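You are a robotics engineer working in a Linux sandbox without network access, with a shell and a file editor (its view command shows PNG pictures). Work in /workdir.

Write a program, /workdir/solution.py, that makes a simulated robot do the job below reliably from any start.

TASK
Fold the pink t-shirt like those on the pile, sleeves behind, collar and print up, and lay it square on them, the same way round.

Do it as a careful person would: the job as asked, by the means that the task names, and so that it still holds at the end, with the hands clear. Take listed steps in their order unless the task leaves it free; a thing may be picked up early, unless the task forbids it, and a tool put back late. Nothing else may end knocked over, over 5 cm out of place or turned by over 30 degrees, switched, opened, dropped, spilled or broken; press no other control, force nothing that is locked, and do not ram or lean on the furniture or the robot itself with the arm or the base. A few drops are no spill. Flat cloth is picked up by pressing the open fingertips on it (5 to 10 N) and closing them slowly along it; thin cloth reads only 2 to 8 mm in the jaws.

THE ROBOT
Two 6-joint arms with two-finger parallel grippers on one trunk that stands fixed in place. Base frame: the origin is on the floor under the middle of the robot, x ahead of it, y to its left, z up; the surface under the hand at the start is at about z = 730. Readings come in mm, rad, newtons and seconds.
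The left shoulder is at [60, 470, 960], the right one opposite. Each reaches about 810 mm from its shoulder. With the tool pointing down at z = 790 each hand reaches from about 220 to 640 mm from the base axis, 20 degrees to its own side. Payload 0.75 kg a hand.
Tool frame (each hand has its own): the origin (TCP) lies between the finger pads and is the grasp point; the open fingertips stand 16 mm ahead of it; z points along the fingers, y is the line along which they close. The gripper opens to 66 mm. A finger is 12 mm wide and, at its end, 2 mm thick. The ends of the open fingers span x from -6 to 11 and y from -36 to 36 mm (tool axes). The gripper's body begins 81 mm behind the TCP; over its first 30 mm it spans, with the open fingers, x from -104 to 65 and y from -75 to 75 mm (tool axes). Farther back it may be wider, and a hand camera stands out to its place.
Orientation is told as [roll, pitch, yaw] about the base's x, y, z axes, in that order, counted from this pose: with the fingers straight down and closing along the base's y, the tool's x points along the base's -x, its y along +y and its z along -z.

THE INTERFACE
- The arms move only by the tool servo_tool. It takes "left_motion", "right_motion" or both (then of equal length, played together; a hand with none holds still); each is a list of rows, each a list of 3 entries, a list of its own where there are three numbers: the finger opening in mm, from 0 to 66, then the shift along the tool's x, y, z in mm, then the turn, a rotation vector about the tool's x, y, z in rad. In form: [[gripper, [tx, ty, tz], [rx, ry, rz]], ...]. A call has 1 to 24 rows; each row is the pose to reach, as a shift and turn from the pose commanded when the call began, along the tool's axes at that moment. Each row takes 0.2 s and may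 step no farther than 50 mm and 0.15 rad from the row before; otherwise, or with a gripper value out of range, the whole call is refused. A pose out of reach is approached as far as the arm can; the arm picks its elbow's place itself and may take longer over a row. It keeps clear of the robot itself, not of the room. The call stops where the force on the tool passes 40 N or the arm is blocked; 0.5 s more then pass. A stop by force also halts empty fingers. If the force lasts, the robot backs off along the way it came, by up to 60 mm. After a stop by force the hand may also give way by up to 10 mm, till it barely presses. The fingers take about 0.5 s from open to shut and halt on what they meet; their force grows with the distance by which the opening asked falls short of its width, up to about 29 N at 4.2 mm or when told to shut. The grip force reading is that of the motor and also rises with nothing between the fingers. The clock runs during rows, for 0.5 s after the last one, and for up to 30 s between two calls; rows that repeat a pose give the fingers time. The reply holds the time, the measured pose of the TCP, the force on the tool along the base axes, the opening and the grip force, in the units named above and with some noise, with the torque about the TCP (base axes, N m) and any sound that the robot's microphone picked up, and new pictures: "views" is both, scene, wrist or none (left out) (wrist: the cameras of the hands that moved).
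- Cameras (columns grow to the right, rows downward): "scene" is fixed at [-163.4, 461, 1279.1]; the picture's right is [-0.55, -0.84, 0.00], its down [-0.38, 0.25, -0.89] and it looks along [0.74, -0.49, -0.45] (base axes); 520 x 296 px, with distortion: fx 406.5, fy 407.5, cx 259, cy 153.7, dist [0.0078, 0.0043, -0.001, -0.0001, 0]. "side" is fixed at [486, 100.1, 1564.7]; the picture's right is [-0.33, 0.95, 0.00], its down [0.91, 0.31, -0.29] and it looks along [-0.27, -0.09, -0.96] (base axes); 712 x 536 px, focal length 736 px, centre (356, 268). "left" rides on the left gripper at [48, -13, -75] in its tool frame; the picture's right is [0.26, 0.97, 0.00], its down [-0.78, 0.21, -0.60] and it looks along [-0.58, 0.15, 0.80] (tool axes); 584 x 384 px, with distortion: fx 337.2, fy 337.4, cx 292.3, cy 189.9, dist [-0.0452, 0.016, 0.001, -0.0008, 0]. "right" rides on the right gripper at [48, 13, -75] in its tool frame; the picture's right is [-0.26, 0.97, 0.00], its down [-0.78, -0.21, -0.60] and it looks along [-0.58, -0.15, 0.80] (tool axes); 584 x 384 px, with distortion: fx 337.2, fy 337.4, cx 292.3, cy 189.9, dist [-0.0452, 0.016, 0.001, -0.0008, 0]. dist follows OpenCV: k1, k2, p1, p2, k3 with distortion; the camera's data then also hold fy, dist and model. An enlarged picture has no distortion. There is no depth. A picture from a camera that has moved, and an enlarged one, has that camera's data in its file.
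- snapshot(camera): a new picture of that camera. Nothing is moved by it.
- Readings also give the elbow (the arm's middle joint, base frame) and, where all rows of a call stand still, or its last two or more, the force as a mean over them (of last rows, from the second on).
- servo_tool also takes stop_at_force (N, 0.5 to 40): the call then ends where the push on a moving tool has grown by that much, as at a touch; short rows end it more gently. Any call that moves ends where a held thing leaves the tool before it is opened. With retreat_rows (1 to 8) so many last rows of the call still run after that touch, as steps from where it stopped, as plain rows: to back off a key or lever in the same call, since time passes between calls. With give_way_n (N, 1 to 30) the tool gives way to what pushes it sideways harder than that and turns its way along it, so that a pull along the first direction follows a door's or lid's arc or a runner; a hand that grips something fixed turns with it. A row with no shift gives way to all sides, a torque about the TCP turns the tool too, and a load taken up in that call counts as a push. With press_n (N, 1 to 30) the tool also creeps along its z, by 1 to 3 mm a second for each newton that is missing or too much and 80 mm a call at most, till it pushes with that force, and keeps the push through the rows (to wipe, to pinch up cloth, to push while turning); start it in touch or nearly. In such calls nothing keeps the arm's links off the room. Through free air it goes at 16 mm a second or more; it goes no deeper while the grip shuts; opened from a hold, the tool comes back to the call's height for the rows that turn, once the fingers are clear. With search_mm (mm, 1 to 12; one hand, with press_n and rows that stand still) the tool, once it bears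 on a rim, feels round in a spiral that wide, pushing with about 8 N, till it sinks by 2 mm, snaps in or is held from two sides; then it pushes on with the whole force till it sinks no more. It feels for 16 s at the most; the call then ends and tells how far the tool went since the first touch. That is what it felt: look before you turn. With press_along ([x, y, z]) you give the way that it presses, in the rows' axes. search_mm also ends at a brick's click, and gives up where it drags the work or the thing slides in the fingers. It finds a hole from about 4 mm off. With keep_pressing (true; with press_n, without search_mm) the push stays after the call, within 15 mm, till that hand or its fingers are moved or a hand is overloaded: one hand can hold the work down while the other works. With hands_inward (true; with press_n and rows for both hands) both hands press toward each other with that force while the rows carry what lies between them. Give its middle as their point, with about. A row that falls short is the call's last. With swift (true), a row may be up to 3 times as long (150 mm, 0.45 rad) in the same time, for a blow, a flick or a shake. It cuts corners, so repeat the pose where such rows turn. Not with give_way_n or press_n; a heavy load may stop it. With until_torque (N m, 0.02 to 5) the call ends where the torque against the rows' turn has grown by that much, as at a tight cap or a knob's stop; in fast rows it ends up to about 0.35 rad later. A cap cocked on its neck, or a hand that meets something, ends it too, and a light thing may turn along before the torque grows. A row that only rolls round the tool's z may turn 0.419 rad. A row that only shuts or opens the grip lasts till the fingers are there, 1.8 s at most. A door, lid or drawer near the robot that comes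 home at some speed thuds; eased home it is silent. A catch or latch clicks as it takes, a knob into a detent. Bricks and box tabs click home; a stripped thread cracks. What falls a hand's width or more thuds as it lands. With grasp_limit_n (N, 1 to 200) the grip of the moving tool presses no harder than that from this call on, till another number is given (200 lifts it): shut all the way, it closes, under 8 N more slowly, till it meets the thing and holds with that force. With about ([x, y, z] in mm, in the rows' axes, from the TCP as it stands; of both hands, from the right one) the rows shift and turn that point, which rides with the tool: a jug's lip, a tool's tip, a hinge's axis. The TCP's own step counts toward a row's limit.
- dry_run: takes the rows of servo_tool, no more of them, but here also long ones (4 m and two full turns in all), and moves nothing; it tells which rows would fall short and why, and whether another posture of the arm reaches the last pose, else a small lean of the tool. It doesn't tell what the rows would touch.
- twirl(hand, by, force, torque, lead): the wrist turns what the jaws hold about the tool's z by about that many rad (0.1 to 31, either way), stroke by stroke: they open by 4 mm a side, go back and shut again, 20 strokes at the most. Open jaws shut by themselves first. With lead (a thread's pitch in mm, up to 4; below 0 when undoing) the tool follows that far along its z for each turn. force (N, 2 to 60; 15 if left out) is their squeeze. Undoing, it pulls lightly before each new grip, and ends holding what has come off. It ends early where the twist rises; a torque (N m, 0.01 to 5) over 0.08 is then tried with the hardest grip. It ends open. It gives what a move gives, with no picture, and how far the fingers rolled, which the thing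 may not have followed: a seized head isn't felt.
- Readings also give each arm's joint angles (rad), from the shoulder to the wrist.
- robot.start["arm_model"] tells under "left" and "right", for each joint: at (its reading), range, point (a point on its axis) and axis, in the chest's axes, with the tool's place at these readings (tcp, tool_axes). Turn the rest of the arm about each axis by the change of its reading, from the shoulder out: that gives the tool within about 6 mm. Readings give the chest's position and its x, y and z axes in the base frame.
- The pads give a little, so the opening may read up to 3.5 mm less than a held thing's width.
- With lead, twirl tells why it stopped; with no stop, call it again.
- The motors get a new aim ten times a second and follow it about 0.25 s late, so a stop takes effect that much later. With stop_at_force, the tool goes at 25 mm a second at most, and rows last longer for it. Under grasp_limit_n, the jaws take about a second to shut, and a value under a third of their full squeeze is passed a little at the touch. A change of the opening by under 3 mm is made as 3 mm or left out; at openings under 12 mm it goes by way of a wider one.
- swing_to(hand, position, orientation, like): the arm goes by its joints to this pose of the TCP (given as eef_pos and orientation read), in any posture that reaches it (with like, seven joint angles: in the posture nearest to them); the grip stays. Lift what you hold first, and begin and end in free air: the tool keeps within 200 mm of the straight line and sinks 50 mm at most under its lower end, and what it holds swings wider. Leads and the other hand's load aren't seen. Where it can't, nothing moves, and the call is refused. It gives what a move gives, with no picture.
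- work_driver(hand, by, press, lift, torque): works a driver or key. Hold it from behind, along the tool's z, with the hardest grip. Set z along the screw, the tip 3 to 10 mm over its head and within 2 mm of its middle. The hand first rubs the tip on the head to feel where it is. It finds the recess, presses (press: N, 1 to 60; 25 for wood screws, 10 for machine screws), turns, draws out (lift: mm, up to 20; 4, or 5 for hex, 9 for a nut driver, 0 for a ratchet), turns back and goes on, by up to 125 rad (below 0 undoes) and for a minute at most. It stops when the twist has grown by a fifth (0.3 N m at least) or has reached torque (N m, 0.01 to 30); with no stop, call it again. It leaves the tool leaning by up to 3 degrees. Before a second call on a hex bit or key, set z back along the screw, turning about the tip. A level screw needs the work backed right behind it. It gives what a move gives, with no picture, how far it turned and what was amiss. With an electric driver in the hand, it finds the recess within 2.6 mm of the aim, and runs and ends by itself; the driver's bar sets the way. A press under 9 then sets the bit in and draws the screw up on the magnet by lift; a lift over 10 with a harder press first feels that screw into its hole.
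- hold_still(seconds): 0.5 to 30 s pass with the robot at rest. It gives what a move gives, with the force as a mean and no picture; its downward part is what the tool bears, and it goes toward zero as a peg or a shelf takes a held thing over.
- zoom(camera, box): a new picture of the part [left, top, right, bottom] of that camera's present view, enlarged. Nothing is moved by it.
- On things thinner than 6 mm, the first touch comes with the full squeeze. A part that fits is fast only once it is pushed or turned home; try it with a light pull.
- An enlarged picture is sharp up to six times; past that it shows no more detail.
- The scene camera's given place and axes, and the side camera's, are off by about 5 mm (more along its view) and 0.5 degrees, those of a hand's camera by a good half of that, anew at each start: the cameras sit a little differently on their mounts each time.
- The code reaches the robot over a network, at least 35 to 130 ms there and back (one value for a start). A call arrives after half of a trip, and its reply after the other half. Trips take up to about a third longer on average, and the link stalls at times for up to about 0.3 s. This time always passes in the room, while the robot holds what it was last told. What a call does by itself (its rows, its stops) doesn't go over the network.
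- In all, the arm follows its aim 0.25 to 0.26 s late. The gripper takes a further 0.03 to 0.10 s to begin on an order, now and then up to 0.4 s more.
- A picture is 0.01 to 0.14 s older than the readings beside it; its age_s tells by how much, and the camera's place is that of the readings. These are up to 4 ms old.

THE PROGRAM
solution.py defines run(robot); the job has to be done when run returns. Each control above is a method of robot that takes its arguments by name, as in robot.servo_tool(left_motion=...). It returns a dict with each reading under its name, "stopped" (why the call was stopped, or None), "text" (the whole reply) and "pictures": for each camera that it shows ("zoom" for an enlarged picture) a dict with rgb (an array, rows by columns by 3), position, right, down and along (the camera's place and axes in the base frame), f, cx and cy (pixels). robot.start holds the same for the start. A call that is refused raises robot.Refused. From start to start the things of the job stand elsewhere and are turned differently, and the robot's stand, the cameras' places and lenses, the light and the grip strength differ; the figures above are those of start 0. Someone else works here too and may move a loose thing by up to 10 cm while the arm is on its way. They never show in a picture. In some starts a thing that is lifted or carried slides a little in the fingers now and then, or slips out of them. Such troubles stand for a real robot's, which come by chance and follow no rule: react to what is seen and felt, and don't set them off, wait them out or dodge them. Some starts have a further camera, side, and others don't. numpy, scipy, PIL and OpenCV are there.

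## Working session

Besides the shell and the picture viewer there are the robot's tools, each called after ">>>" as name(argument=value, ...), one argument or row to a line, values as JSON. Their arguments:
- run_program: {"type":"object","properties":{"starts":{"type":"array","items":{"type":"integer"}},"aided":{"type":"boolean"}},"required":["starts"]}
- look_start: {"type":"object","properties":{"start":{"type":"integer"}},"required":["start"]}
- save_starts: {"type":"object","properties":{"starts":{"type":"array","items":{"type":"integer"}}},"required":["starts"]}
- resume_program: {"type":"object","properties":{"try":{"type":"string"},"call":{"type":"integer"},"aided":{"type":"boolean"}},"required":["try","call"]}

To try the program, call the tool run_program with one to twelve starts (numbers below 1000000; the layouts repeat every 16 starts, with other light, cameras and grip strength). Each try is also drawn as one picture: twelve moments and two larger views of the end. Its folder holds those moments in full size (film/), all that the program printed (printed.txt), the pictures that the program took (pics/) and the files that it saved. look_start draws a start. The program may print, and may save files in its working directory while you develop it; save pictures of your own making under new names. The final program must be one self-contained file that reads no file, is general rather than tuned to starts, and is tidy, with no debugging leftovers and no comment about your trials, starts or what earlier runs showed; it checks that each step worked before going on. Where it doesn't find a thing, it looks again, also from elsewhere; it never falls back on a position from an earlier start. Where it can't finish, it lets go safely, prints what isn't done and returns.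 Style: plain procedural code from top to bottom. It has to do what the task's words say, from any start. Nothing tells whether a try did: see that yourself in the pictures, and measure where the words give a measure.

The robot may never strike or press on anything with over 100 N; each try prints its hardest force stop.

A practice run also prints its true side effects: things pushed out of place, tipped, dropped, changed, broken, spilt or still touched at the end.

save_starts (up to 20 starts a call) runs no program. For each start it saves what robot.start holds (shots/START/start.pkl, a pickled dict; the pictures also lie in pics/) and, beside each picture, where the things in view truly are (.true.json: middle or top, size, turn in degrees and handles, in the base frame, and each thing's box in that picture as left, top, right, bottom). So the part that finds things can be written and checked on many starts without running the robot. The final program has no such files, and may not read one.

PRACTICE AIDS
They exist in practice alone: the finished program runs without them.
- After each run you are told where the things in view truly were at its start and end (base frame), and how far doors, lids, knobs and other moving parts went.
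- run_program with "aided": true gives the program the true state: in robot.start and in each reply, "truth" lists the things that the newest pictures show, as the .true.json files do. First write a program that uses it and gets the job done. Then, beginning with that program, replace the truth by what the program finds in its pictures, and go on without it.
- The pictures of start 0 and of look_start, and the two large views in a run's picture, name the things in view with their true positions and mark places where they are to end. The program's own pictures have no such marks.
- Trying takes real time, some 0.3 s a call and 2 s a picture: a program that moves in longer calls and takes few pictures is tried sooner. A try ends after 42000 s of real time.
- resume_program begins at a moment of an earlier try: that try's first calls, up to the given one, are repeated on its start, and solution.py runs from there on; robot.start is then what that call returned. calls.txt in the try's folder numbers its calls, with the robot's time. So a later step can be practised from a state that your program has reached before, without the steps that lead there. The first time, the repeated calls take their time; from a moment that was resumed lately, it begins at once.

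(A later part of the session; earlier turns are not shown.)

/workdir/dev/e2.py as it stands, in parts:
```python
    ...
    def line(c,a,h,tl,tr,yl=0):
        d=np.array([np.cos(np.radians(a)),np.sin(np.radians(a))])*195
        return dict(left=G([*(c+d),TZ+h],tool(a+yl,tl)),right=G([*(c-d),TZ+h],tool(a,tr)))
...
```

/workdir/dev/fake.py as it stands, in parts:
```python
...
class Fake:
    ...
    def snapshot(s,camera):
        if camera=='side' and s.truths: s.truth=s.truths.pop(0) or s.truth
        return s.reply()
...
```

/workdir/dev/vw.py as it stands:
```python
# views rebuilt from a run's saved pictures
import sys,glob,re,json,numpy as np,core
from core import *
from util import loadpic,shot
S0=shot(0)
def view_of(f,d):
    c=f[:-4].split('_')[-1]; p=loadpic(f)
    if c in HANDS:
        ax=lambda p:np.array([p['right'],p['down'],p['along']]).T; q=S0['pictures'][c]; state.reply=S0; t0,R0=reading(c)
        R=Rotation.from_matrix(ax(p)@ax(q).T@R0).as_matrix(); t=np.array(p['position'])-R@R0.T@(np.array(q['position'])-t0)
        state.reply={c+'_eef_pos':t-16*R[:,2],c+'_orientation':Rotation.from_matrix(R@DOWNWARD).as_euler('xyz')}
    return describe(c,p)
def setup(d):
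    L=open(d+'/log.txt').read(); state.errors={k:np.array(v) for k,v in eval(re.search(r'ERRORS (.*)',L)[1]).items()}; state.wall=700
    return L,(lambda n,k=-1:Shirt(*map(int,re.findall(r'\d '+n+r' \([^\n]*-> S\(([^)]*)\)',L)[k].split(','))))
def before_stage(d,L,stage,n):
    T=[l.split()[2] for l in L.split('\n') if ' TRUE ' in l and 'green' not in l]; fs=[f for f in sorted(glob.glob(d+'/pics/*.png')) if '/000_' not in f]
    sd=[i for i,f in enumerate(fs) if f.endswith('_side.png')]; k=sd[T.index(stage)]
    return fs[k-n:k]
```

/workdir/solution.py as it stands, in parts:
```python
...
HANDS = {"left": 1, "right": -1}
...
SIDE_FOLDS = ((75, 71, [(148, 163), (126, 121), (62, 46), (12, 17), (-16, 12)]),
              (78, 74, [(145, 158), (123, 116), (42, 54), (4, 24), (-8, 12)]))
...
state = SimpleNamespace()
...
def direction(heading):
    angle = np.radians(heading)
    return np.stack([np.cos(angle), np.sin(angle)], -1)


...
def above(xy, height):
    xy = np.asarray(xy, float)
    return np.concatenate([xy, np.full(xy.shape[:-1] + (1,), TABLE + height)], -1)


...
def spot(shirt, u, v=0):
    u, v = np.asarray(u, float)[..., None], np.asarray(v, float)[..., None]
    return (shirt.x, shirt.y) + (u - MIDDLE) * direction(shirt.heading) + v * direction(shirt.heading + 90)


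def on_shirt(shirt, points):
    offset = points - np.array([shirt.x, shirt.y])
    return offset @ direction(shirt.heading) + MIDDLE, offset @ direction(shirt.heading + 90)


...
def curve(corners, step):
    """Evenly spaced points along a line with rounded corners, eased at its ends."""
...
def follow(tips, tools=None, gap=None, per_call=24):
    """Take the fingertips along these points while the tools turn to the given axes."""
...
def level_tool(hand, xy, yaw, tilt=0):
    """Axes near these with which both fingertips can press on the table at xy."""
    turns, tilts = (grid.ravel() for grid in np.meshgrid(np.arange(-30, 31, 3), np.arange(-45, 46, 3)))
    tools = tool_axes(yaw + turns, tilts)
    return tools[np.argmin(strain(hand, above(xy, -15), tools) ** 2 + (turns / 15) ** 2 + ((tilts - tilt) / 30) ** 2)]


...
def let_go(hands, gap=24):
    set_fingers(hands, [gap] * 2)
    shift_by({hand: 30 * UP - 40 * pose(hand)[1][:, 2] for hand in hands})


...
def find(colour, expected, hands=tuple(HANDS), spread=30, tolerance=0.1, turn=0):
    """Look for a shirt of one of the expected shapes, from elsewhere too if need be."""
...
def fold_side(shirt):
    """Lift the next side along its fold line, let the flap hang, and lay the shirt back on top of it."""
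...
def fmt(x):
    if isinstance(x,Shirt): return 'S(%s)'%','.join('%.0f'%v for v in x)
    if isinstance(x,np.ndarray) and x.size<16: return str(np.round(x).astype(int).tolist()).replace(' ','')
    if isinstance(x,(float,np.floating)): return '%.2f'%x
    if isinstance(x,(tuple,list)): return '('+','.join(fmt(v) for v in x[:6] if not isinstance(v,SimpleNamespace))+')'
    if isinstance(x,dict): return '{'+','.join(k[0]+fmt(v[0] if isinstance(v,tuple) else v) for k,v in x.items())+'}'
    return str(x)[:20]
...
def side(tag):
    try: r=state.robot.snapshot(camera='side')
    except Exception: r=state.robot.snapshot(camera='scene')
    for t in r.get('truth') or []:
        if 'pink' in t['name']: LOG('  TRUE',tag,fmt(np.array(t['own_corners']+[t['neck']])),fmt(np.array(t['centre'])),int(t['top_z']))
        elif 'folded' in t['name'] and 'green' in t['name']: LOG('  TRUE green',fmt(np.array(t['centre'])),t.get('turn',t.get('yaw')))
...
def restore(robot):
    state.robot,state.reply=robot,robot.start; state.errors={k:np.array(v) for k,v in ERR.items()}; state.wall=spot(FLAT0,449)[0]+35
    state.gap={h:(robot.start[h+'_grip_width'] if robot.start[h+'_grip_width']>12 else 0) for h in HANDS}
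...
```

```bash
cd /workdir/dev; cat st.py mont.py fp.py cl.py | cut -c1-260; cat mk.sh xl.py | cut -c1-260; grep -n "TRUE [a-z_]* \[\[" ../runs/044_start83/log.txt | cut -c1-150
```

```text
# st.py RUN stage[:nth] cols scale [starts]  -> side-camera top views at a logged stage, with the pile's true box
import sys,glob,re,json,numpy as np,cv2
from util import *
run,stage,cols,s=sys.argv[1],sys.argv[2],int(sys.argv[3]),float(sys.argv[4]); only=sys.argv[5:]
stage,*nth=stage.split(':'); nth=int(nth[0]) if nth else 0
ims=[]
for d in sorted(glob.glob(f'/workdir/runs/{run}_*'),key=lambda d:int(d.split('start')[1])):
    st=d.split('start')[1]
    if only and st not in only: continue
    L=open(d+'/log.txt').read().split('\n'); fs=[f for f in sorted(glob.glob(d+'/pics/*_side.png')) if '/000_' not in f]
    T=[i for i,l in enumerate(L) if ' TRUE ' in l and 'green' not in l]
    ks=[k for k,i in enumerate(T) if L[i].split()[2]==stage]
    if len(ks)<=(nth if nth>=0 else -nth-1) or len(fs)<=ks[nth]: continue
    k=ks[nth]; i=T[k]; w=L[i].split(); C=np.array(json.loads(w[3])); c=np.array(json.loads(w[4]),float); g=None
    if 'TRUE green' in L[i+1]: v=L[i+1].split(); g=np.array(json.loads(v[3])[:2],float),float(v[4])+90
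    onp=c[2]>765
    if onp and g: c=np.r_[g[0],0]
    R=165 if onp else 290
    xr,yr=(c[0]-R,c[0]+R),(c[1]-R,c[1]+R); sc=2*R/s; im=np.ascontiguousarray(topview(loadpic(fs[k]),792 if onp else 738,xr,yr,sc)[:int(s),:int(s)])
    px=lambda P:np.int32(np.round(np.c_[(yr[1]-P[:,1])/sc,(xr[1]-P[:,0])/sc]))
    if onp and g:
        a=np.radians(g[1]); E=np.array([[np.cos(a),np.sin(a)],[-np.sin(a),np.cos(a)]])
        for m,col in((0,(0,0,255)),(25,(255,0,0)),(-25,(255,0,0))): cv2.polylines(im,[px(g[0]+np.array([[1,1],[1,-1],[-1,-1],[-1,1]])*[114.5+m,94.5+m]@E)],True,col,1)
    else: im=grid(im,xr,yr,sc)
    for p in px(C): cv2.circle(im,tuple(map(int,p)),3,(0,120,0),1)
    cv2.putText(im,st+' '+open(d+'/printed.txt').readline().strip().replace("'",'')[2:50],(3,im.shape[0]-5),0,.42,(200,0,0)); ims.append(im)
while len(ims)%cols: ims.append(ims[0]*0)
Image.fromarray(np.vstack([np.hstack(ims[i:i+cols]) for i in range(0,len(ims),cols)])).save('/workdir/dev/a.png')
import sys,glob,os,numpy as np,cv2
from PIL import Image
# mont.py run cols width [filters...]
run=sys.argv[1]; cols=int(sys.argv[2]); W=int(sys.argv[3]); flt=sys.argv[4:]
d=glob.glob(f'/workdir/runs/{run}*')[0]
fs=sorted(glob.glob(d+'/pics/*.png'))
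def ok(f):
    b=os.path.basename(f)[:-4]; n=int(b.split('_')[0]); names=[x for x in flt if x[0].isalpha()]; rs=[x for x in flt if x[0].isdigit()]
    a=not names or any(b.endswith(x) for x in names)
    c=not rs or any(int(r.split('-')[0])<=n<=int(r.split('-')[-1]) for r in rs)
    return a and c and (n>0 or rs)
fs=[f for f in fs if ok(f)]
H=int(W*0.7); ims=[]
for f in fs:
    im=np.array(Image.open(f).convert('RGB')); s=min(W/im.shape[1],H/im.shape[0])
    im=cv2.resize(im,None,fx=s,fy=s,interpolation=cv2.INTER_AREA if s<1 else cv2.INTER_CUBIC)[:H,:W]
    c=np.zeros((H,W,3),np.uint8); c[:im.shape[0],:im.shape[1]]=im
    cv2.putText(c,os.path.basename(f)[:-4],(3,14),0,0.5,(255,255,0),1); ims.append(c)
while len(ims)%cols: ims.append(np.zeros((H,W,3),np.uint8))
Image.fromarray(np.vstack([np.hstack(ims[i:i+cols]) for i in range(0,len(ims),cols)])).save('/workdir/dev/a.png')
print(len(fs))
from vw import *
R=[]
for run in sys.argv[1].split(','):
  for d in sorted(glob.glob(f'../runs/{run}_*'),key=lambda d:int(d.split('start')[1])):
    Ls=open(d+'/log.txt').read().split('\n')
    ip=[i for i,l in enumerate(Ls) if re.search(r' pinch .*,44,2.50.*True',l)][0]
    hp=lambda i:np.array([json.loads(m) for m in re.findall(r'[lr](\[[^]]*\])w',Ls[i])],float)
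    it=[i for i in range(ip) if 'TRUE slide' in Ls[i]][-1]; C=np.array(json.loads(Ls[it].split()[3]),float)[:,:2]
    S=Shirt(*map(float,re.search(r'-> S\(([^)]*)',Ls[it-1])[1].split(',')))
    h=(C[0]+C[1])/2; a=C[4]-h; a/=np.linalg.norm(a); n=np.array([-a[1],a[0]]); V=lambda P:(P[...,:2]-h)@n
    rows=[i for i in range(it,ip) if '    . ' in Ls[i]]; op=[i for i in rows if re.search(r'w4[34]\.\d',Ls[i])]; k=op[-1]; closes=len([i for i in rows if i>k])
    est=V(np.array([spot(S,396),spot(S,22)])); jf=[i for i,l in enumerate(Ls) if ' fold_side (' in l][0]; F=Shirt(*map(float,re.search(r'-> S\(([^)]*)',Ls[jf])[1].split(',')))
    D=np.array(json.loads(Ls[jf+1].split()[3]),float); uu,vv=on_shirt(F,D[:,:2]); end=[i for i in range(ip,jf) if '    . ' in Ls[i]][1]
    r=[*est,*V(hp(k)),*V(hp(rows[-2])),*V(hp(end)),*(hp(end)[:,2]-730),half_width(F,396),half_width(F,22),vv[0],vv[3],vv[4],np.linalg.norm(C[0]-C[1])]; R.append(r)
    print(d[-11:].replace('start',''),'est %3.0f %3.0f open %3.0f %3.0f shut %3.0f %3.0f end %3.0f %3.0f z %2.0f %2.0f | edge %3.0f %3.0f hem %3.0f sl %3.0f n %3.0f hw %3.0f'%tuple(r),closes)
R=np.array(R); print(np.round(R.mean(0)),np.round(R.std(0),1)); c=np.corrcoef(R.T); print(np.round(c[10],1),np.round(c[11],1),np.round(c[12],1),sep='\n')
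# crops round the pink shirt at the last carry stages
import sys,glob,json,numpy as np,cv2
from me import frames
from util import *
rows=[]
for st in sys.argv[2:]:
    d=f'../runs/{sys.argv[1]}_start{st}'; F=list(frames(d,'carry'))[-3:]+list(frames(d,'stand_clear'))[:1]; ims=[]
    for tag,f,g,C,top in F:
        p=loadpic(f); P=np.r_[g[0]+40*np.array([np.cos(np.radians(g[1])),np.sin(np.radians(g[1]))]),810]-p['position']; D=P@p['along']; u,v=p['f']*(P@p['right'])/D+p['cx'],p['f']*(P@p['down'])/D+p['cy']; k=150*p['f']/D
        M=np.array([[k/190,0,u-k],[0,k/190,v-k]]); ims.append(cv2.warpAffine(np.array(p['rgb'],np.uint8),M,(380,380),flags=cv2.WARP_INVERSE_MAP|cv2.INTER_CUBIC))
    cv2.putText(ims[0],st,(5,25),0,.8,(255,255,0),2); rows.append(np.hstack(ims))
Image.fromarray(np.vstack(rows)).save('a.png')
#!/bin/bash
# mk.sh RUN_startN xfile "dict(...)" : builds a resume program
[ -f st_$1.py ] || python rs.py $1 > st_$1.py
(cat core.py tail.py st_$1.py $2; echo "V=$3"; echo "globals().update(V); VARIANTS={k:V for k in range(-1,16)}") > ../solution.py
def resumed(robot):
    restore(robot); pile=state.pile=PILE
    top,landed,low,down=((spot(pile,PACKET_MIDDLE+a),PILE_HEIGHT+h,pile.heading) for a,h in PATH)
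    if PATH[0][0]!=135: carry_strip([(spot(pile,PACKET_MIDDLE+135),PILE_HEIGHT+280,pile.heading),top],APART,20,TILTS[0],12)
    carry_strip([top,landed],APART,15,TILTS[0],12,per_call=2)
    carry_strip([landed,low],APART,24,TILTS[1],12,per_call=4)
    carry_strip([low,down],APART,18,PINCH_TILT,12,per_call=3)
    let_go(HANDS); square_up(pile); stand_clear()
15:  7.5   TRUE survey [[192,177,732],[194,-156,732],[540,-239,733],[537,265,733],[627,13,732]] [424,12,732] 739
25: 11.4   TRUE find_pile [[192,177,732],[194,-156,732],[540,-239,733],[537,265,733],[627,13,732]] [424,12,732] 739
41: 28.4   TRUE slide_shirt [[228,-171,732],[560,-185,732],[659,154,732],[157,176,733],[412,254,732]] [403,52,732] 738
65: 55.1   TRUE fold_side [[287,-168,732],[546,-184,732],[651,155,732],[436,150,731],[404,252,732]] [423,51,735] 757
90: 78.6   TRUE fold_side [[288,-166,732],[411,-176,732],[356,175,735],[442,142,731],[398,251,732]] [391,54,738] 761
105: 93.8   TRUE slide_shirt [[200,176,732],[214,51,732],[551,179,735],[525,91,731],[631,148,732]] [436,121,737] 755
120:110.2   TRUE draw_pile [[200,176,732],[214,51,732],[551,179,735],[525,91,731],[631,148,732]] [436,121,737] 755
135:125.5   TRUE carry [[299,204,731],[313,87,731],[476,167,743],[430,106,731],[570,138,732]] [438,125,778] 875
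140:129.5   TRUE carry [[493,-7,867],[532,-125,858],[540,-83,912],[524,-106,916],[558,-91,856]] [534,-94,967] 1073
149:134.7   TRUE carry [[430,-28,783],[468,-155,773],[472,-105,823],[454,-128,829],[494,-113,773]] [465,-117,880] 989
156:138.5   TRUE carry [[423,-36,750],[466,-172,776],[451,-117,773],[412,-138,779],[510,-107,754]] [398,-137,797] 859
162:141.3   TRUE carry [[413,-24,741],[465,-174,778],[431,-125,790],[407,-141,779],[484,-127,773]] [371,-150,783] 813
164:141.3   TRUE held [[414,-24,740],[465,-174,778],[431,-125,790],[407,-141,779],[484,-127,773]] [371,-150,783] 813
182:159.9   TRUE lay_on_pile [[412,-22,732],[467,-172,777],[432,-122,788],[408,-141,779],[482,-122,773]] [372,-149,782] 809
186:162.9   TRUE stand_clear [[412,-22,732],[467,-172,777],[432,-122,788],[408,-141,779],[482,-122,773]] [372,-149,782] 809
197:177.9   TRUE push_pile [[541,-354,739],[497,-505,777],[500,-445,789],[470,-444,779],[540,-476,773]] [436,-429,782] 808
206:184.8   TRUE stand_clear [[541,-354,739],[497,-505,777],[500,-445,789],[470,-444,779],[540,-476,773]] [436,-429,782] 808
```

```bash
cd /workdir/dev; sed -n 41,65p ../runs/044_start83/log.txt | grep -v "search\|refine" | cut -c1-150; echo; sed -n 41,66p ../runs/044_start91/log.txt | grep -v "search\|refine" | cut -c1-150; sed -i 's/map(float,re.search/map(int,re.search/g' fp.py; python3 fp.py 038,042,043,044 | cut -c1-150
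```

```text
 28.4   TRUE slide_shirt [[228,-171,732],[560,-185,732],[659,154,732],[157,176,733],[412,254,732]] [403,52,732] 738
 31.3     . 8  l[319,216,806]w43.9/0F[0,0,2] r[299,-143,815]w43.9/0F[0,1,3]
 31.3 agreement ((),pink,S(399,44,88,0,89,0,1,2),15) -> (0.85,0.00)
 32.8     . 3  l[315,219,755]w43.9/0F[1,0,2] r[294,-154,755]w43.9/0F[0,1,3]
 33.8     . 2  l[313,219,741]w43.9/0F[0,0,2] r[294,-154,739]w43.9/0F[-1,2,2]
 35.0     . 3 P l[313,219,733]w43.9/0F[2,0,2] r[295,-154,735]w43.9/1F[-1,-2,10]
 36.2     . 3 P l[313,219,731]w44.1/1F[-4,3,16] r[295,-154,735]w43.9/0F[-1,0,7]
 38.8     . 10 P l[329,217,732]w3.8/33F[-4,1,7] r[311,-155,736]w3.1/33F[-4,-3,8]
 40.0     . 3  l[327,221,755]w3.8/33F[-1,-2,-4] r[310,-160,758]w3.1/33F[1,2,-4]
 40.0 pinch ({l[313,219],r[294,-153]},44,2.50,2,6,[0,0]) -> True
 42.5     . 9  l[481,212,899]w3.8/33F[-6,4,-1] r[463,-162,900]w3.1/33F[-7,-5,-1]
 45.2     . 10  l[328,220,739]w3.8/33F[4,-4,-3] r[310,-154,738]w3.1/33F[4,3,-3]
 51.4     . 2  l[326,221,739]w23.8/0F[2,-2,-3] r[310,-154,739]w24.1/0F[-1,-1,0]
 52.8     . 4  l[322,224,806]w23.8/0F[0,0,-3] r[304,-161,802]w24.1/0F[-1,-1,-4]
 52.8 let_go ({l1,r-1}) -> S(333,-401,-20,2,89,0,225,34)
 55.1     . 8  l[351,185,1067]w66.0/0F[-5,5,-3] r[343,-126,1073]w65.7/0F[-6,-7,-3]
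 55.1 agreement ((),pink,S(383,49,87,1,84,-3,0,10)) -> (1.00,0.00)
 55.1 agreement ((),pink,S(465,39,86,0,89,0,6,2)) -> (0.99,0.27)
 55.1 agreement ((),pink,S(383,49,87,1,84,-3,0,10)) -> (1.00,0.00)
 55.1 fold_side (S(399,44,88,0,89,0,1,2)) -> S(383,49,87,1,84,-3,0,10)
 55.1   TRUE fold_side [[287,-168,732],[546,-184,732],[651,155,732],[436,150,731],[404,252,732]] [423,51,735] 757

 28.0 agreement ((),pink,S(435,13,1,0,89,0,11,2)) -> (0.99,0.00)
 28.0 agreement ((),pink,S(435,13,1,0,89,0,11,2)) -> (0.99,0.00)
 28.0 slide_shirt (S(455,-68,0,0,89,0,0,2),[440,20],0.11) -> S(435,13,1,0,89,0,11,2)
 28.0   TRUE slide_shirt [[220,180,732],[231,-147,732],[564,-237,733],[560,264,732],[646,15,732]] [450,16,732] 738
 31.3     . 10  l[528,108,799]w23.8/0F[-10,6,0] r[328,-81,817]w24.3/0F[1,0,2]
 31.3 agreement ((),pink,S(435,13,1,0,89,0,11,2),15) -> (0.78,0.01)
 32.8     . 3  l[533,108,761]w23.8/0F[-1,-1,2] r[321,-86,756]w24.3/0F[1,1,2]
 33.8     . 2  l[529,111,741]w23.8/0F[2,0,1] r[322,-86,740]w24.3/0F[2,0,3]
 35.0     . 3 P l[530,111,734]w23.8/0F[0,0,3] r[322,-86,732]w24.3/0F[1,0,3]
 36.2     . 3 P l[530,111,734]w24.0/0F[-7,4,9] r[322,-85,731]w24.3/0F[-2,-4,10]
 39.8     . 14 P l[307,143,735]w23.8/0F[2,2,10] r[495,-77,731]w24.0/0F[-10,-6,8]
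 41.0     . 3  l[297,151,789]w23.8/0F[1,1,-4] r[490,-83,776]w24.3/0F[4,4,-3]
 43.8     . 10  l[347,192,1060]w65.6/0F[-5,4,-4] r[325,-120,1057]w65.9/0F[0,0,-4]
 43.8 agreement ((),pink,S(398,47,86,0,89,0,13,2)) -> (1.00,0.01)
 43.8 agreement ((),pink,S(398,47,86,0,89,0,13,2)) -> (1.00,0.01)
 43.8 slide_shirt (S(435,13,1,0,89,0,11,2),[400,40],90) -> S(398,47,86,0,89,0,13,2)
 43.8   TRUE slide_shirt [[218,-148,732],[548,-167,732],[662,158,732],[185,180,696],[415,258,732]] [402,63,732] 743
 46.7     . 8  l[323,220,806]w43.7/0F[0,-1,2] r[292,-126,815]w44.0/0F[-1,2,3]
 46.7 agreement ((),pink,S(398,47,86,0,89,0,13,2),15) -> (0.97,0.01)
 48.2     . 3  l[317,225,756]w43.7/0F[0,-2,2] r[288,-134,756]w44.0/0F[1,2,2]
 49.2     . 2  l[317,224,739]w43.7/0F[1,-1,3] r[287,-137,739]w44.0/0F[-1,-1,2]
 50.4     . 3 P l[317,225,733]w43.5/0F[-2,0,6] r[287,-137,730]w44.0/0F[-1,0,3]
 51.5     . 3 P l[317,225,732]w43.5/0F[-2,2,9] r[287,-136,730]w44.0/0F[-4,-3,13]
038_48 est  -4  -2 open  90  96 shut  73  77 end  75  81 z 11  6 | edge  82  80 hem  36 sl -48 n -10 hw 333 2
038_49 est  -2   1 open  93  99 shut  75  86 end  77  85 z 10  7 | edge  82  86 hem  35 sl -40 n  -8 hw 332 2
038_50 est  -0  -0 open  94  97 shut  77  81 end  81  83 z  9  9 | edge  79  88 hem  41 sl -50 n  -9 hw 332 2
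038_51 est   4   3 open  98 101 shut  80  83 end  83  85 z 10  9 | edge  83  78 hem  32 sl -48 n -11 hw 332 2
038_52 est   1   1 open  94  99 shut  76  82 end  81  86 z  9  9 | edge  84  80 hem  34 sl -33 n  -9 hw 333 2
038_53 est   9   4 open 103 101 shut  85  83 end  89  89 z 11  8 | edge  83  87 hem  30 sl  -7 n -20 hw 330 2
038_54 est  -2   5 open  96 102 shut  76  84 end  79  89 z  8  9 | edge  89  91 hem  61 sl -45 n  -6 hw 331 2
038_55 est   1   4 open  96 102 shut  79  86 end  83  84 z  9  9 | edge  83  79 hem  36 sl -51 n  -9 hw 330 2
038_56 est   3  -2 open  98  96 shut  79  79 end  81  84 z  8  9 | edge  76  89 hem  41 sl -50 n -17 hw 332 2
038_57 est  -1   3 open  92 102 shut  75  84 end  80  90 z 11  9 | edge  84  86 hem  38 sl -50 n -10 hw 331 2
038_58 est  -6  -1 open  89  97 shut  71  82 end  74  84 z  8  7 | edge  82  80 hem  41 sl -45 n  -3 hw 332 2
038_61 est   6   5 open  98 105 shut  81  87 end  87  88 z  9  9 | edge  78  82 hem  25 sl -54 n -15 hw 330 2
042_59 est   2  -1 open  92  96 shut  74  79 end  80  83 z  8  8 | edge  73  83 hem  35 sl -60 n -18 hw 332 2
042_60 est  -3  -2 open  87  96 shut  71  80 end  73  82 z 10 10 | edge  77  79 hem  34 sl -57 n  -7 hw 333 2
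042_62 est  -1   1 open  88  99 shut  72  81 end  76  84 z 10  9 | edge  84  93 hem  66 sl -53 n  -6 hw 332 2
042_63 est   3   5 open  96 105 shut  79  87 end  84  91 z  8  8 | edge  81  91 hem  36 sl -54 n  -9 hw 330 2
042_64 est   1  -1 open  93  95 shut  75  78 end  79  84 z  7  7 | edge  82  86 hem  40 sl -15 n -12 hw 333 2
042_65 est   0   3 open  89 101 shut  73  85 end  75  88 z  9  7 | edge  77  88 hem  34 sl -51 n  -7 hw 333 2
042_66 est  -5  -1 open  87  96 shut  70  79 end  74  82 z 10 10 | edge  77  82 hem  39 sl -56 n  -5 hw 332 2
042_67 est   1   3 open  92 101 shut  75  84 end  79  86 z 11 10 | edge  80  87 hem  39 sl -53 n  -9 hw 332 2
042_68 est   2   4 open  94 100 shut  78  83 end  83  86 z 13 10 | edge  85  78 hem  34 sl  60 n  -7 hw 334 2
042_69 est   9  -2 open  98  98 shut  81  80 end  86  84 z  9  9 | edge  88  84 hem  40 sl -26 n -12 hw 329 2
042_72 est  -1  -1 open  91  95 shut  76  80 end  77  82 z  9  7 | edge  77  87 hem  40 sl -24 n -14 hw 331 2
042_77 est   7   3 open  98 101 shut  80  83 end  83  86 z 10  9 | edge  78  85 hem  30 sl -28 n -20 hw 329 2
043_70 est  -1   3 open  91  99 shut  73  81 end  78  84 z 11 10 | edge  85  83 hem  39 sl -46 n  -5 hw 331 2
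043_71 est   2   3 open  95 100 shut  77  85 end  82  83 z 12  8 | edge  84  77 hem  32 sl  -3 n -11 hw 331 2
043_73 est   3   8 open  96 105 shut  78  86 end  83  91 z  8 10 | edge  84  88 hem  42 sl -45 n -11 hw 330 2
043_74 est  -0   4 open  91  99 shut  75  83 end  76  87 z  8  6 | edge  81  79 hem  37 sl -46 n  -8 hw 332 2
043_75 est   6  -2 open  97  97 shut  78  78 end  84  82 z 10  8 | edge  76  93 hem  63 sl -51 n -21 hw 331 2
043_76 est  -4  -3 open  91  91 shut  72  74 end  77  78 z  9 10 | edge  79  81 hem  37 sl -50 n  -7 hw 332 2
043_78 est  -2  -2 open  92  94 shut  73  77 end  77  81 z  9  9 | edge  80  87 hem  41 sl -13 n -10 hw 330 2
043_79 est   1   1 open  94  97 shut  77  80 end  80  83 z  9  7 | edge  88  88 hem  45 sl -52 n  -6 hw 332 2
043_80 est   5  -2 open  97  93 shut  82  77 end  82  80 z  9  9 | edge  87  80 hem  35 sl -43 n -10 hw 332 2
043_81 est   2   6 open  94 101 shut  76  87 end  78  89 z 10  8 | edge  81  90 hem  35 sl -56 n -17 hw 332 2
043_82 est  -3  -2 open  90  93 shut  74  75 end  74  81 z  8 10 | edge  75  92 hem  53 sl  49 n -10 hw 333 2
043_85 est   2  -1 open  94  94 shut  78  78 end  78  80 z  9 10 | edge  73  84 hem  33 sl  23 n -18 hw 329 2
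044_83 est   5   3 open  97 100 shut  81  84 end  83  85 z  9  8 | edge  82  87 hem  85 sl -48 n -10 hw 332 2
044_84 est  -5  -3 open  88  94 shut  71  77 end  75  79 z  9  8 | edge  85  78 hem  34 sl  41 n  -4 hw 334 2
044_86 est   1   2 open  93  99 shut  76  82 end  84  85 z  9  9 | edge  83  87 hem  44 sl -49 n  -8 hw 330 2
044_87 est   2  -0 open  95  97 shut  78  81 end  80  82 z  8  9 | edge  82  84 hem  46 sl -48 n -14 hw 331 2
044_88 est   3  -1 open  97  95 shut  80  77 end  85  82 z 10  9 | edge  78  80 hem  33 sl -48 n -17 hw 328 2
044_89 est   0   8 open  95 104 shut  77  84 end  83  90 z  8  9 | edge  86  88 hem  41 sl -46 n  -9 hw 330 2
044_90 est   0   4 open  96 100 shut  75  86 end  80  87 z 12  6 | edge  82  87 hem  49 sl -37 n -12 hw 332 2
044_91 est   2  -1 open  95  97 shut  77  79 end  82  82 z  9  7 | edge  82  92 hem  63 sl -54 n  -5 hw 331 2
044_92 est  -3   3 open  91  99 shut  73  82 end  79  86 z 11 10 | edge  76  85 hem  34 sl -49 n -10 hw 332 2
044_93 est   5  -3 open  96  97 shut  81  79 end  82  80 z 11 10 | edge  84  84 hem  30 sl -57 n -12 hw 329 2
044_94 est  -3  -2 open  91  95 shut  72  80 end  76  85 z  9  7 | edge  78  85 hem  34 sl -50 n  -4 hw 331 2
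044_95 est   6   8 open 102 103 shut  84  86 end  84  89 z  9 10 | edge  88  81 hem  29 sl  45 n -13 hw 331 2
[  1.   1.  94.  98.  76.  81.  80.  84.   9.   9.  81.  85.  40. -35.
 -11. 331.] [ 3.5  3.1  3.6  3.3  3.5  3.4  3.7  3.2  1.3  1.2  3.9  4.3 10.9 29.8
  4.5  1.3]
[ 0.2  0.4  0.3  0.4  0.3  0.3  0.3  0.3  0.1 -0.   1.  -0.1  0.1  0.1
  0.4  0. ]
[ 0.1  0.1  0.1  0.1  0.   0.1  0.1  0.2 -0.3 -0.1 -0.1  1.   0.6 -0.2
 -0.1 -0.1]
[-0.  -0.1 -0.  -0.  -0.1 -0.1 -0.1 -0.1 -0.2 -0.1  0.1  0.6  1.  -0.1
  0.1  0.1]
```

```bash
cd /workdir/dev; cat xf.py; cat st_029_start37.py | cut -c1-200; sed -n 20,48p ../runs/044_start83/calls.txt | cut -c1-140; python3 - <<'E'
import json,glob
for s in (83,91): print(json.load(open(glob.glob(f'/workdir/runs/044_start{s}/pics/000_scene.json')[0])))
E
```

```text
def resumed(robot):
    global follow
    restore(robot); state.pile=HOME; S=Shirt(372,53,86,1,79,-3,0,10); f=follow; n=[0]
    def shots(): zoom_at(np.r_[spot(S,400,20),790],130); side('mid')
    def g(tips,tools=None,gap=None,per_call=24):
        if state.gap['left']==0:
            n[0]+=1
            if n[0]==2 and SPLIT:
                for a,b in ((0,3),(3,5),(5,7),(7,99)): f({h:p[a:b] for h,p in tips.items()},tools); shots()
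                return
            f(tips,tools); shots()
        else: f(tips,tools,gap,per_call)
    follow=g; shots(); print(fmt(fold_side(S)))
ERR={'left': [0.36185, 3.46272, -1.14132, 0.00042, 0.00337, 0.00117, -2.27503, 1.16997, 3.03892, -0.00443, -0.00817, -0.00065, 0.03979, -0.00813, -0.02194], 'right': [-2.1655, -2.16342, -0.66919, -0.0
FLAT0=Shirt(492,-82,-10,0,89,0,0,2)
STRIP=Shirt(430,116,9,2,77,-17,0,10)
PILE=Shirt(273,-171,19,2,89,0,225,34)
HOME=Shirt(403,-579,20,2,89,0,225,34)

20 15.4 s servo_tool
21 15.5 s snapshot
22 15.6 s snapshot
23 15.7 s snapshot
24 16.8 s servo_tool
25 17.7 s servo_tool
26 18.9 s servo_tool
27 20.8 s servo_tool
28 24.4 s servo_tool
29 25.6 s servo_tool
30 28.4 s servo_tool
31 28.4 s snapshot
32 28.6 s snapshot
33 28.7 s snapshot
34 29.0 s snapshot
35 31.3 s servo_tool
36 31.4 s snapshot
37 31.5 s snapshot
38 31.6 s snapshot
39 32.8 s servo_tool
40 33.8 s servo_tool
41 35.0 s servo_tool
42 36.2 s servo_tool
43 38.8 s servo_tool
44 40.0 s servo_tool
45 42.5 s servo_tool
46 45.2 s servo_tool
47 51.4 s servo_tool
48 52.8 s servo_tool
{'position': [319.6, 538.7, 1337.6], 'right': [-0.9915, 0.13, 0.0], 'down': [0.0784, 0.5984, -0.7974], 'along': [-0.1036, -0.7906, -0.6035], 'f': 406.5, 'cx': 259.0, 'cy': 153.7, 'fy': 407.5, 'dist': [0.0078, 0.0043, -0.001, -0.0001, 0], 'model': 'radial', 'age_s': 0.029}
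{'position': [649.7, -271.8, 1443.3], 'right': [0.5991, 0.8007, 0.0], 'down': [0.6472, -0.4842, -0.5888], 'along': [-0.4714, 0.3528, -0.8083], 'f': 406.5, 'cx': 259.0, 'cy': 153.7, 'fy': 407.5, 'dist': [0.0078, 0.0043, -0.001, -0.0001, 0], 'model': 'radial', 'age_s': 0.046}
```

```bash
cd /workdir/dev; cat > xh.py <<'E'
def resumed(robot):
    restore(robot); state.pile=HOME; shirt=SH; side_=(1,-1)[shirt.folds]
    at_hem,at_shoulder,fall=SIDE_FOLDS[shirt.folds]; reach,lift=fall[0]
    rise=[(0,15),(8,40),(0.35*reach,0.72*lift),(0.8*reach,lift),(reach,lift)]
    ends={"left":(396,at_shoulder),"right":(shirt.start+22,at_hem)}; inward=-side_*direction(shirt.heading+90)
    places={h:spot(shirt,u,side_*(v+22)) for h,(u,v) in ends.items()}
    tools={h:level_tool(h,xy,shirt.heading-90-90*HANDS[h]) for h,xy in places.items()}
    slack=max(shirt.start,0); line={h:spot(shirt,u+HANDS[h]*slack/2,side_*v) for h,(u,v) in ends.items()}
    def shots(): robot.snapshot(camera='right'); side('mid')
    shots()
    for corners,cuts in ((rise,((0,4),(4,99))),(fall,CUTS)):
        tips={h:np.array([above(line[h]+inward*d,z) for d,z in curve(corners,28)]) for h in HANDS}
        for a,b in cuts: follow({h:p[a:b] for h,p in tips.items()},tools); shots()
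    let_go(HANDS); shots()
    print(fmt(find("pink",[shirt._replace(folds=shirt.folds+1,start=0,height=10)]))); side('end')
E
sed -i 's/python rs.py/python3 rs.py/' mk.sh; ./mk.sh 044_start83 xh.py "dict(SH=Shirt(399,44,88,0,89,0,1,2),CUTS=((0,3),(3,5),(5,7),(7,99)))"; tail -3 ../solution.py | cut -c1-200
```

```text
    print(fmt(find("pink",[shirt._replace(folds=shirt.folds+1,start=0,height=10)]))); side('end')
V=dict(SH=Shirt(399,44,88,0,89,0,1,2),CUTS=((0,3),(3,5),(5,7),(7,99)))
globals().update(V); VARIANTS={k:V for k in range(-1,16)}
```

>>> resume_program(
  try="044_start83",
  call=44,
  aided=true,
)

```text
start 83: the program ran to its end; ended at 55 s after 29 calls; force stops 0; side effects: none; picture: runs/045_start83/film.png
truly, at the start (base frame, mm): stencilled pink t-shirt middle [424.0, 12.0, 732.0], its own corners (two of the hem, then the upper outer ends) [[192.0, 177.0, 732.0], [194.0, -156.0, 732.0], [540.0, -239.0, 733.0], [537.0, 265.0, 733.0]], the middle of its top edge [627.0, 13.0, 732.0], 100% lying open
truly, at the end (base frame, mm): stencilled pink t-shirt middle [420.0, 52.0, 735.0], its own corners (two of the hem, then the upper outer ends) [[301.0, -170.0, 731.0], [546.0, -183.0, 732.0], [648.0, 158.0, 732.0], [436.0, 154.0, 731.0]], the middle of its top edge [398.0, 253.0, 732.0], 79% lying open
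L 3 {'SH': Shirt(x=399, y=44, heading=88, folds=0, width=89, taper=0, start=1, height=2), 'CUTS': ((0, 3), (3, 5), (5, 7), (7, 99))}
S(382,48,88,1,86,-2,0,10)
t 54.3
```

```bash
cd /workdir/dev; rm -f a.png; ls ../runs/045_start83/pics | grep png | tr '\n' ' '; python3 mont.py 045_start83 3 584 right
```

```text
052_right.png 053_side.png 055_right.png 056_side.png 058_right.png 059_side.png 061_right.png 062_side.png 065_right.png 066_side.png 068_right.png 069_side.png 071_right.png 072_side.png 076_right.png 077_side.png 079_left.png 080_right.png 081_scene.png 082_side.png 9
```

View /workdir/dev/a.png

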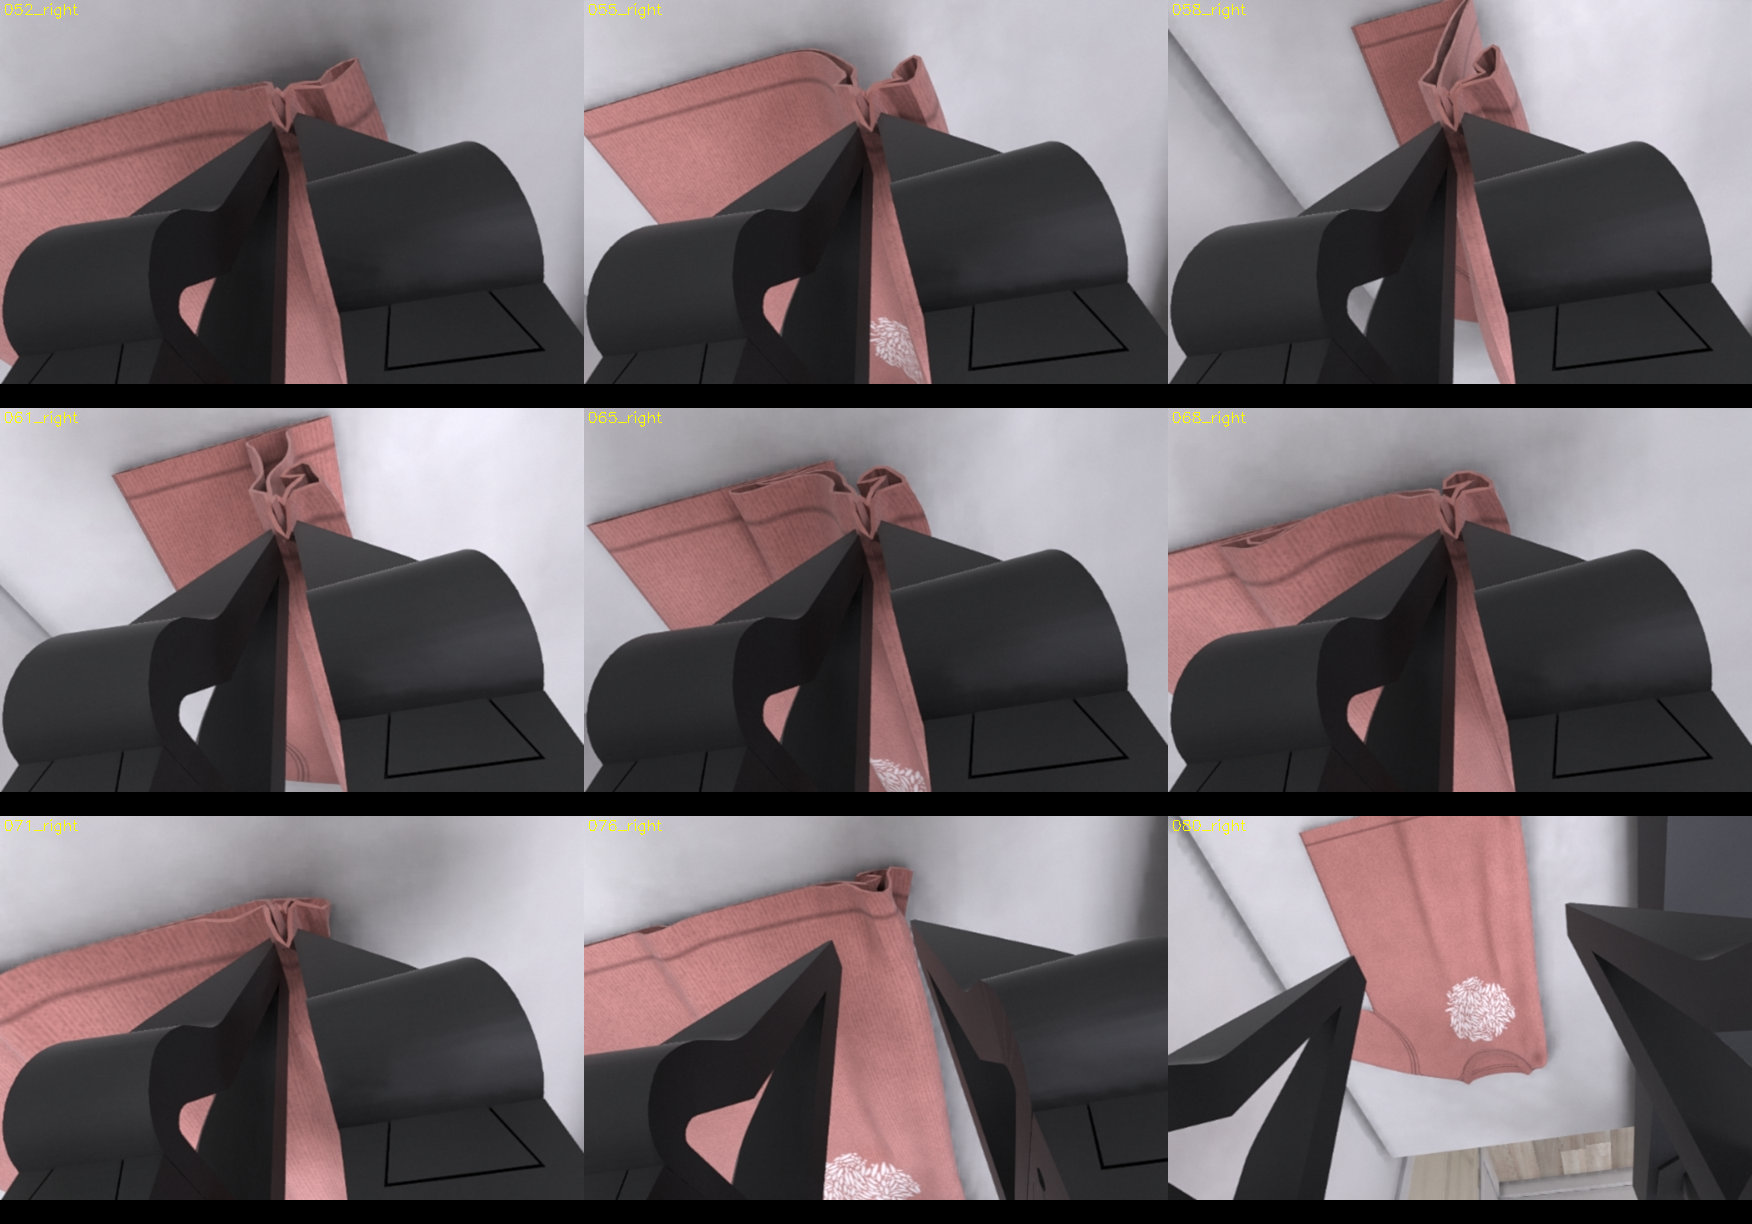

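```bash
cd /workdir/dev; cat > xh.py <<'E'
def resumed(robot):
    global follow
    restore(robot); state.pile=HOME; f=follow; n=[0]
    def shots(): robot.snapshot(camera='right'); side('mid')
    def g(tips,tools=None,gap=None,per_call=24):
        f(tips,tools,gap,per_call)
        if state.gap['left']==0 or n[0]==2: n[0]+=1; shots()
    follow=g; S=fold_side(SH); print(fmt(S))
    t=[t for t in robot.snapshot(camera='side')['truth'] if 'pink' in t['name']][0]; print(fmt(on_shirt(S,np.array(t['own_corners']+[t['neck']])[:,:2])[1]),t['top_z'])
E
./mk.sh 044_start83 xh.py "dict(SH=Shirt(399,44,88,0,89,0,1,2),SIDE_FOLDS=((66,71,SIDE_FOLDS[0][2]),SIDE_FOLDS[1]))"; sed -i "s/print('L',L,{k:.*$/print('L',L)/" ../solution.py
```

```text
(no output)
```

>>> resume_program(
  try="044_start83",
  call=34,
  aided=true,
)

```text
start 83: the program ran to its end; ended at 52 s after 26 calls; force stops 0; side effects: none; picture: runs/046_start83/film.png
truly, at the start (base frame, mm): stencilled pink t-shirt middle [424.0, 12.0, 732.0], its own corners (two of the hem, then the upper outer ends) [[192.0, 177.0, 732.0], [194.0, -156.0, 732.0], [540.0, -239.0, 733.0], [537.0, 265.0, 733.0]], the middle of its top edge [627.0, 13.0, 732.0], 100% lying open
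truly, at the end (base frame, mm): stencilled pink t-shirt middle [425.0, 51.0, 735.0], its own corners (two of the hem, then the upper outer ends) [[329.0, -175.0, 732.0], [548.0, -185.0, 732.0], [652.0, 154.0, 732.0], [444.0, 165.0, 731.0]], the middle of its top edge [406.0, 253.0, 733.0], 78% lying open
L 3
S(384,48,87,1,82,4,0,10)
[44,-175,-262,-54,-11] 755.0
t 50.9
```

```bash
cd /workdir/dev; rm -f a.png; python3 mont.py 046_start83 3 500 right; grep " P \|pinch" ../runs/046_start83/log.txt | cut -c1-120
```

```text
5
 34.9     . 3 P l[311,219,732]w43.9/0F[-1,0,2] r[305,-155,735]w43.9/0F[-1,-1,11]
 36.1     . 3 P l[311,219,731]w44.1/1F[-5,3,15] r[305,-156,735]w43.9/0F[-2,0,7]
 38.7     . 10 P l[329,217,731]w3.8/33F[-5,2,6] r[321,-156,736]w3.1/33F[-6,-3,8]
 39.9 pinch ({l[312,218],r[304,-155]},44,2.50,2,6,[0,0]) -> True
```

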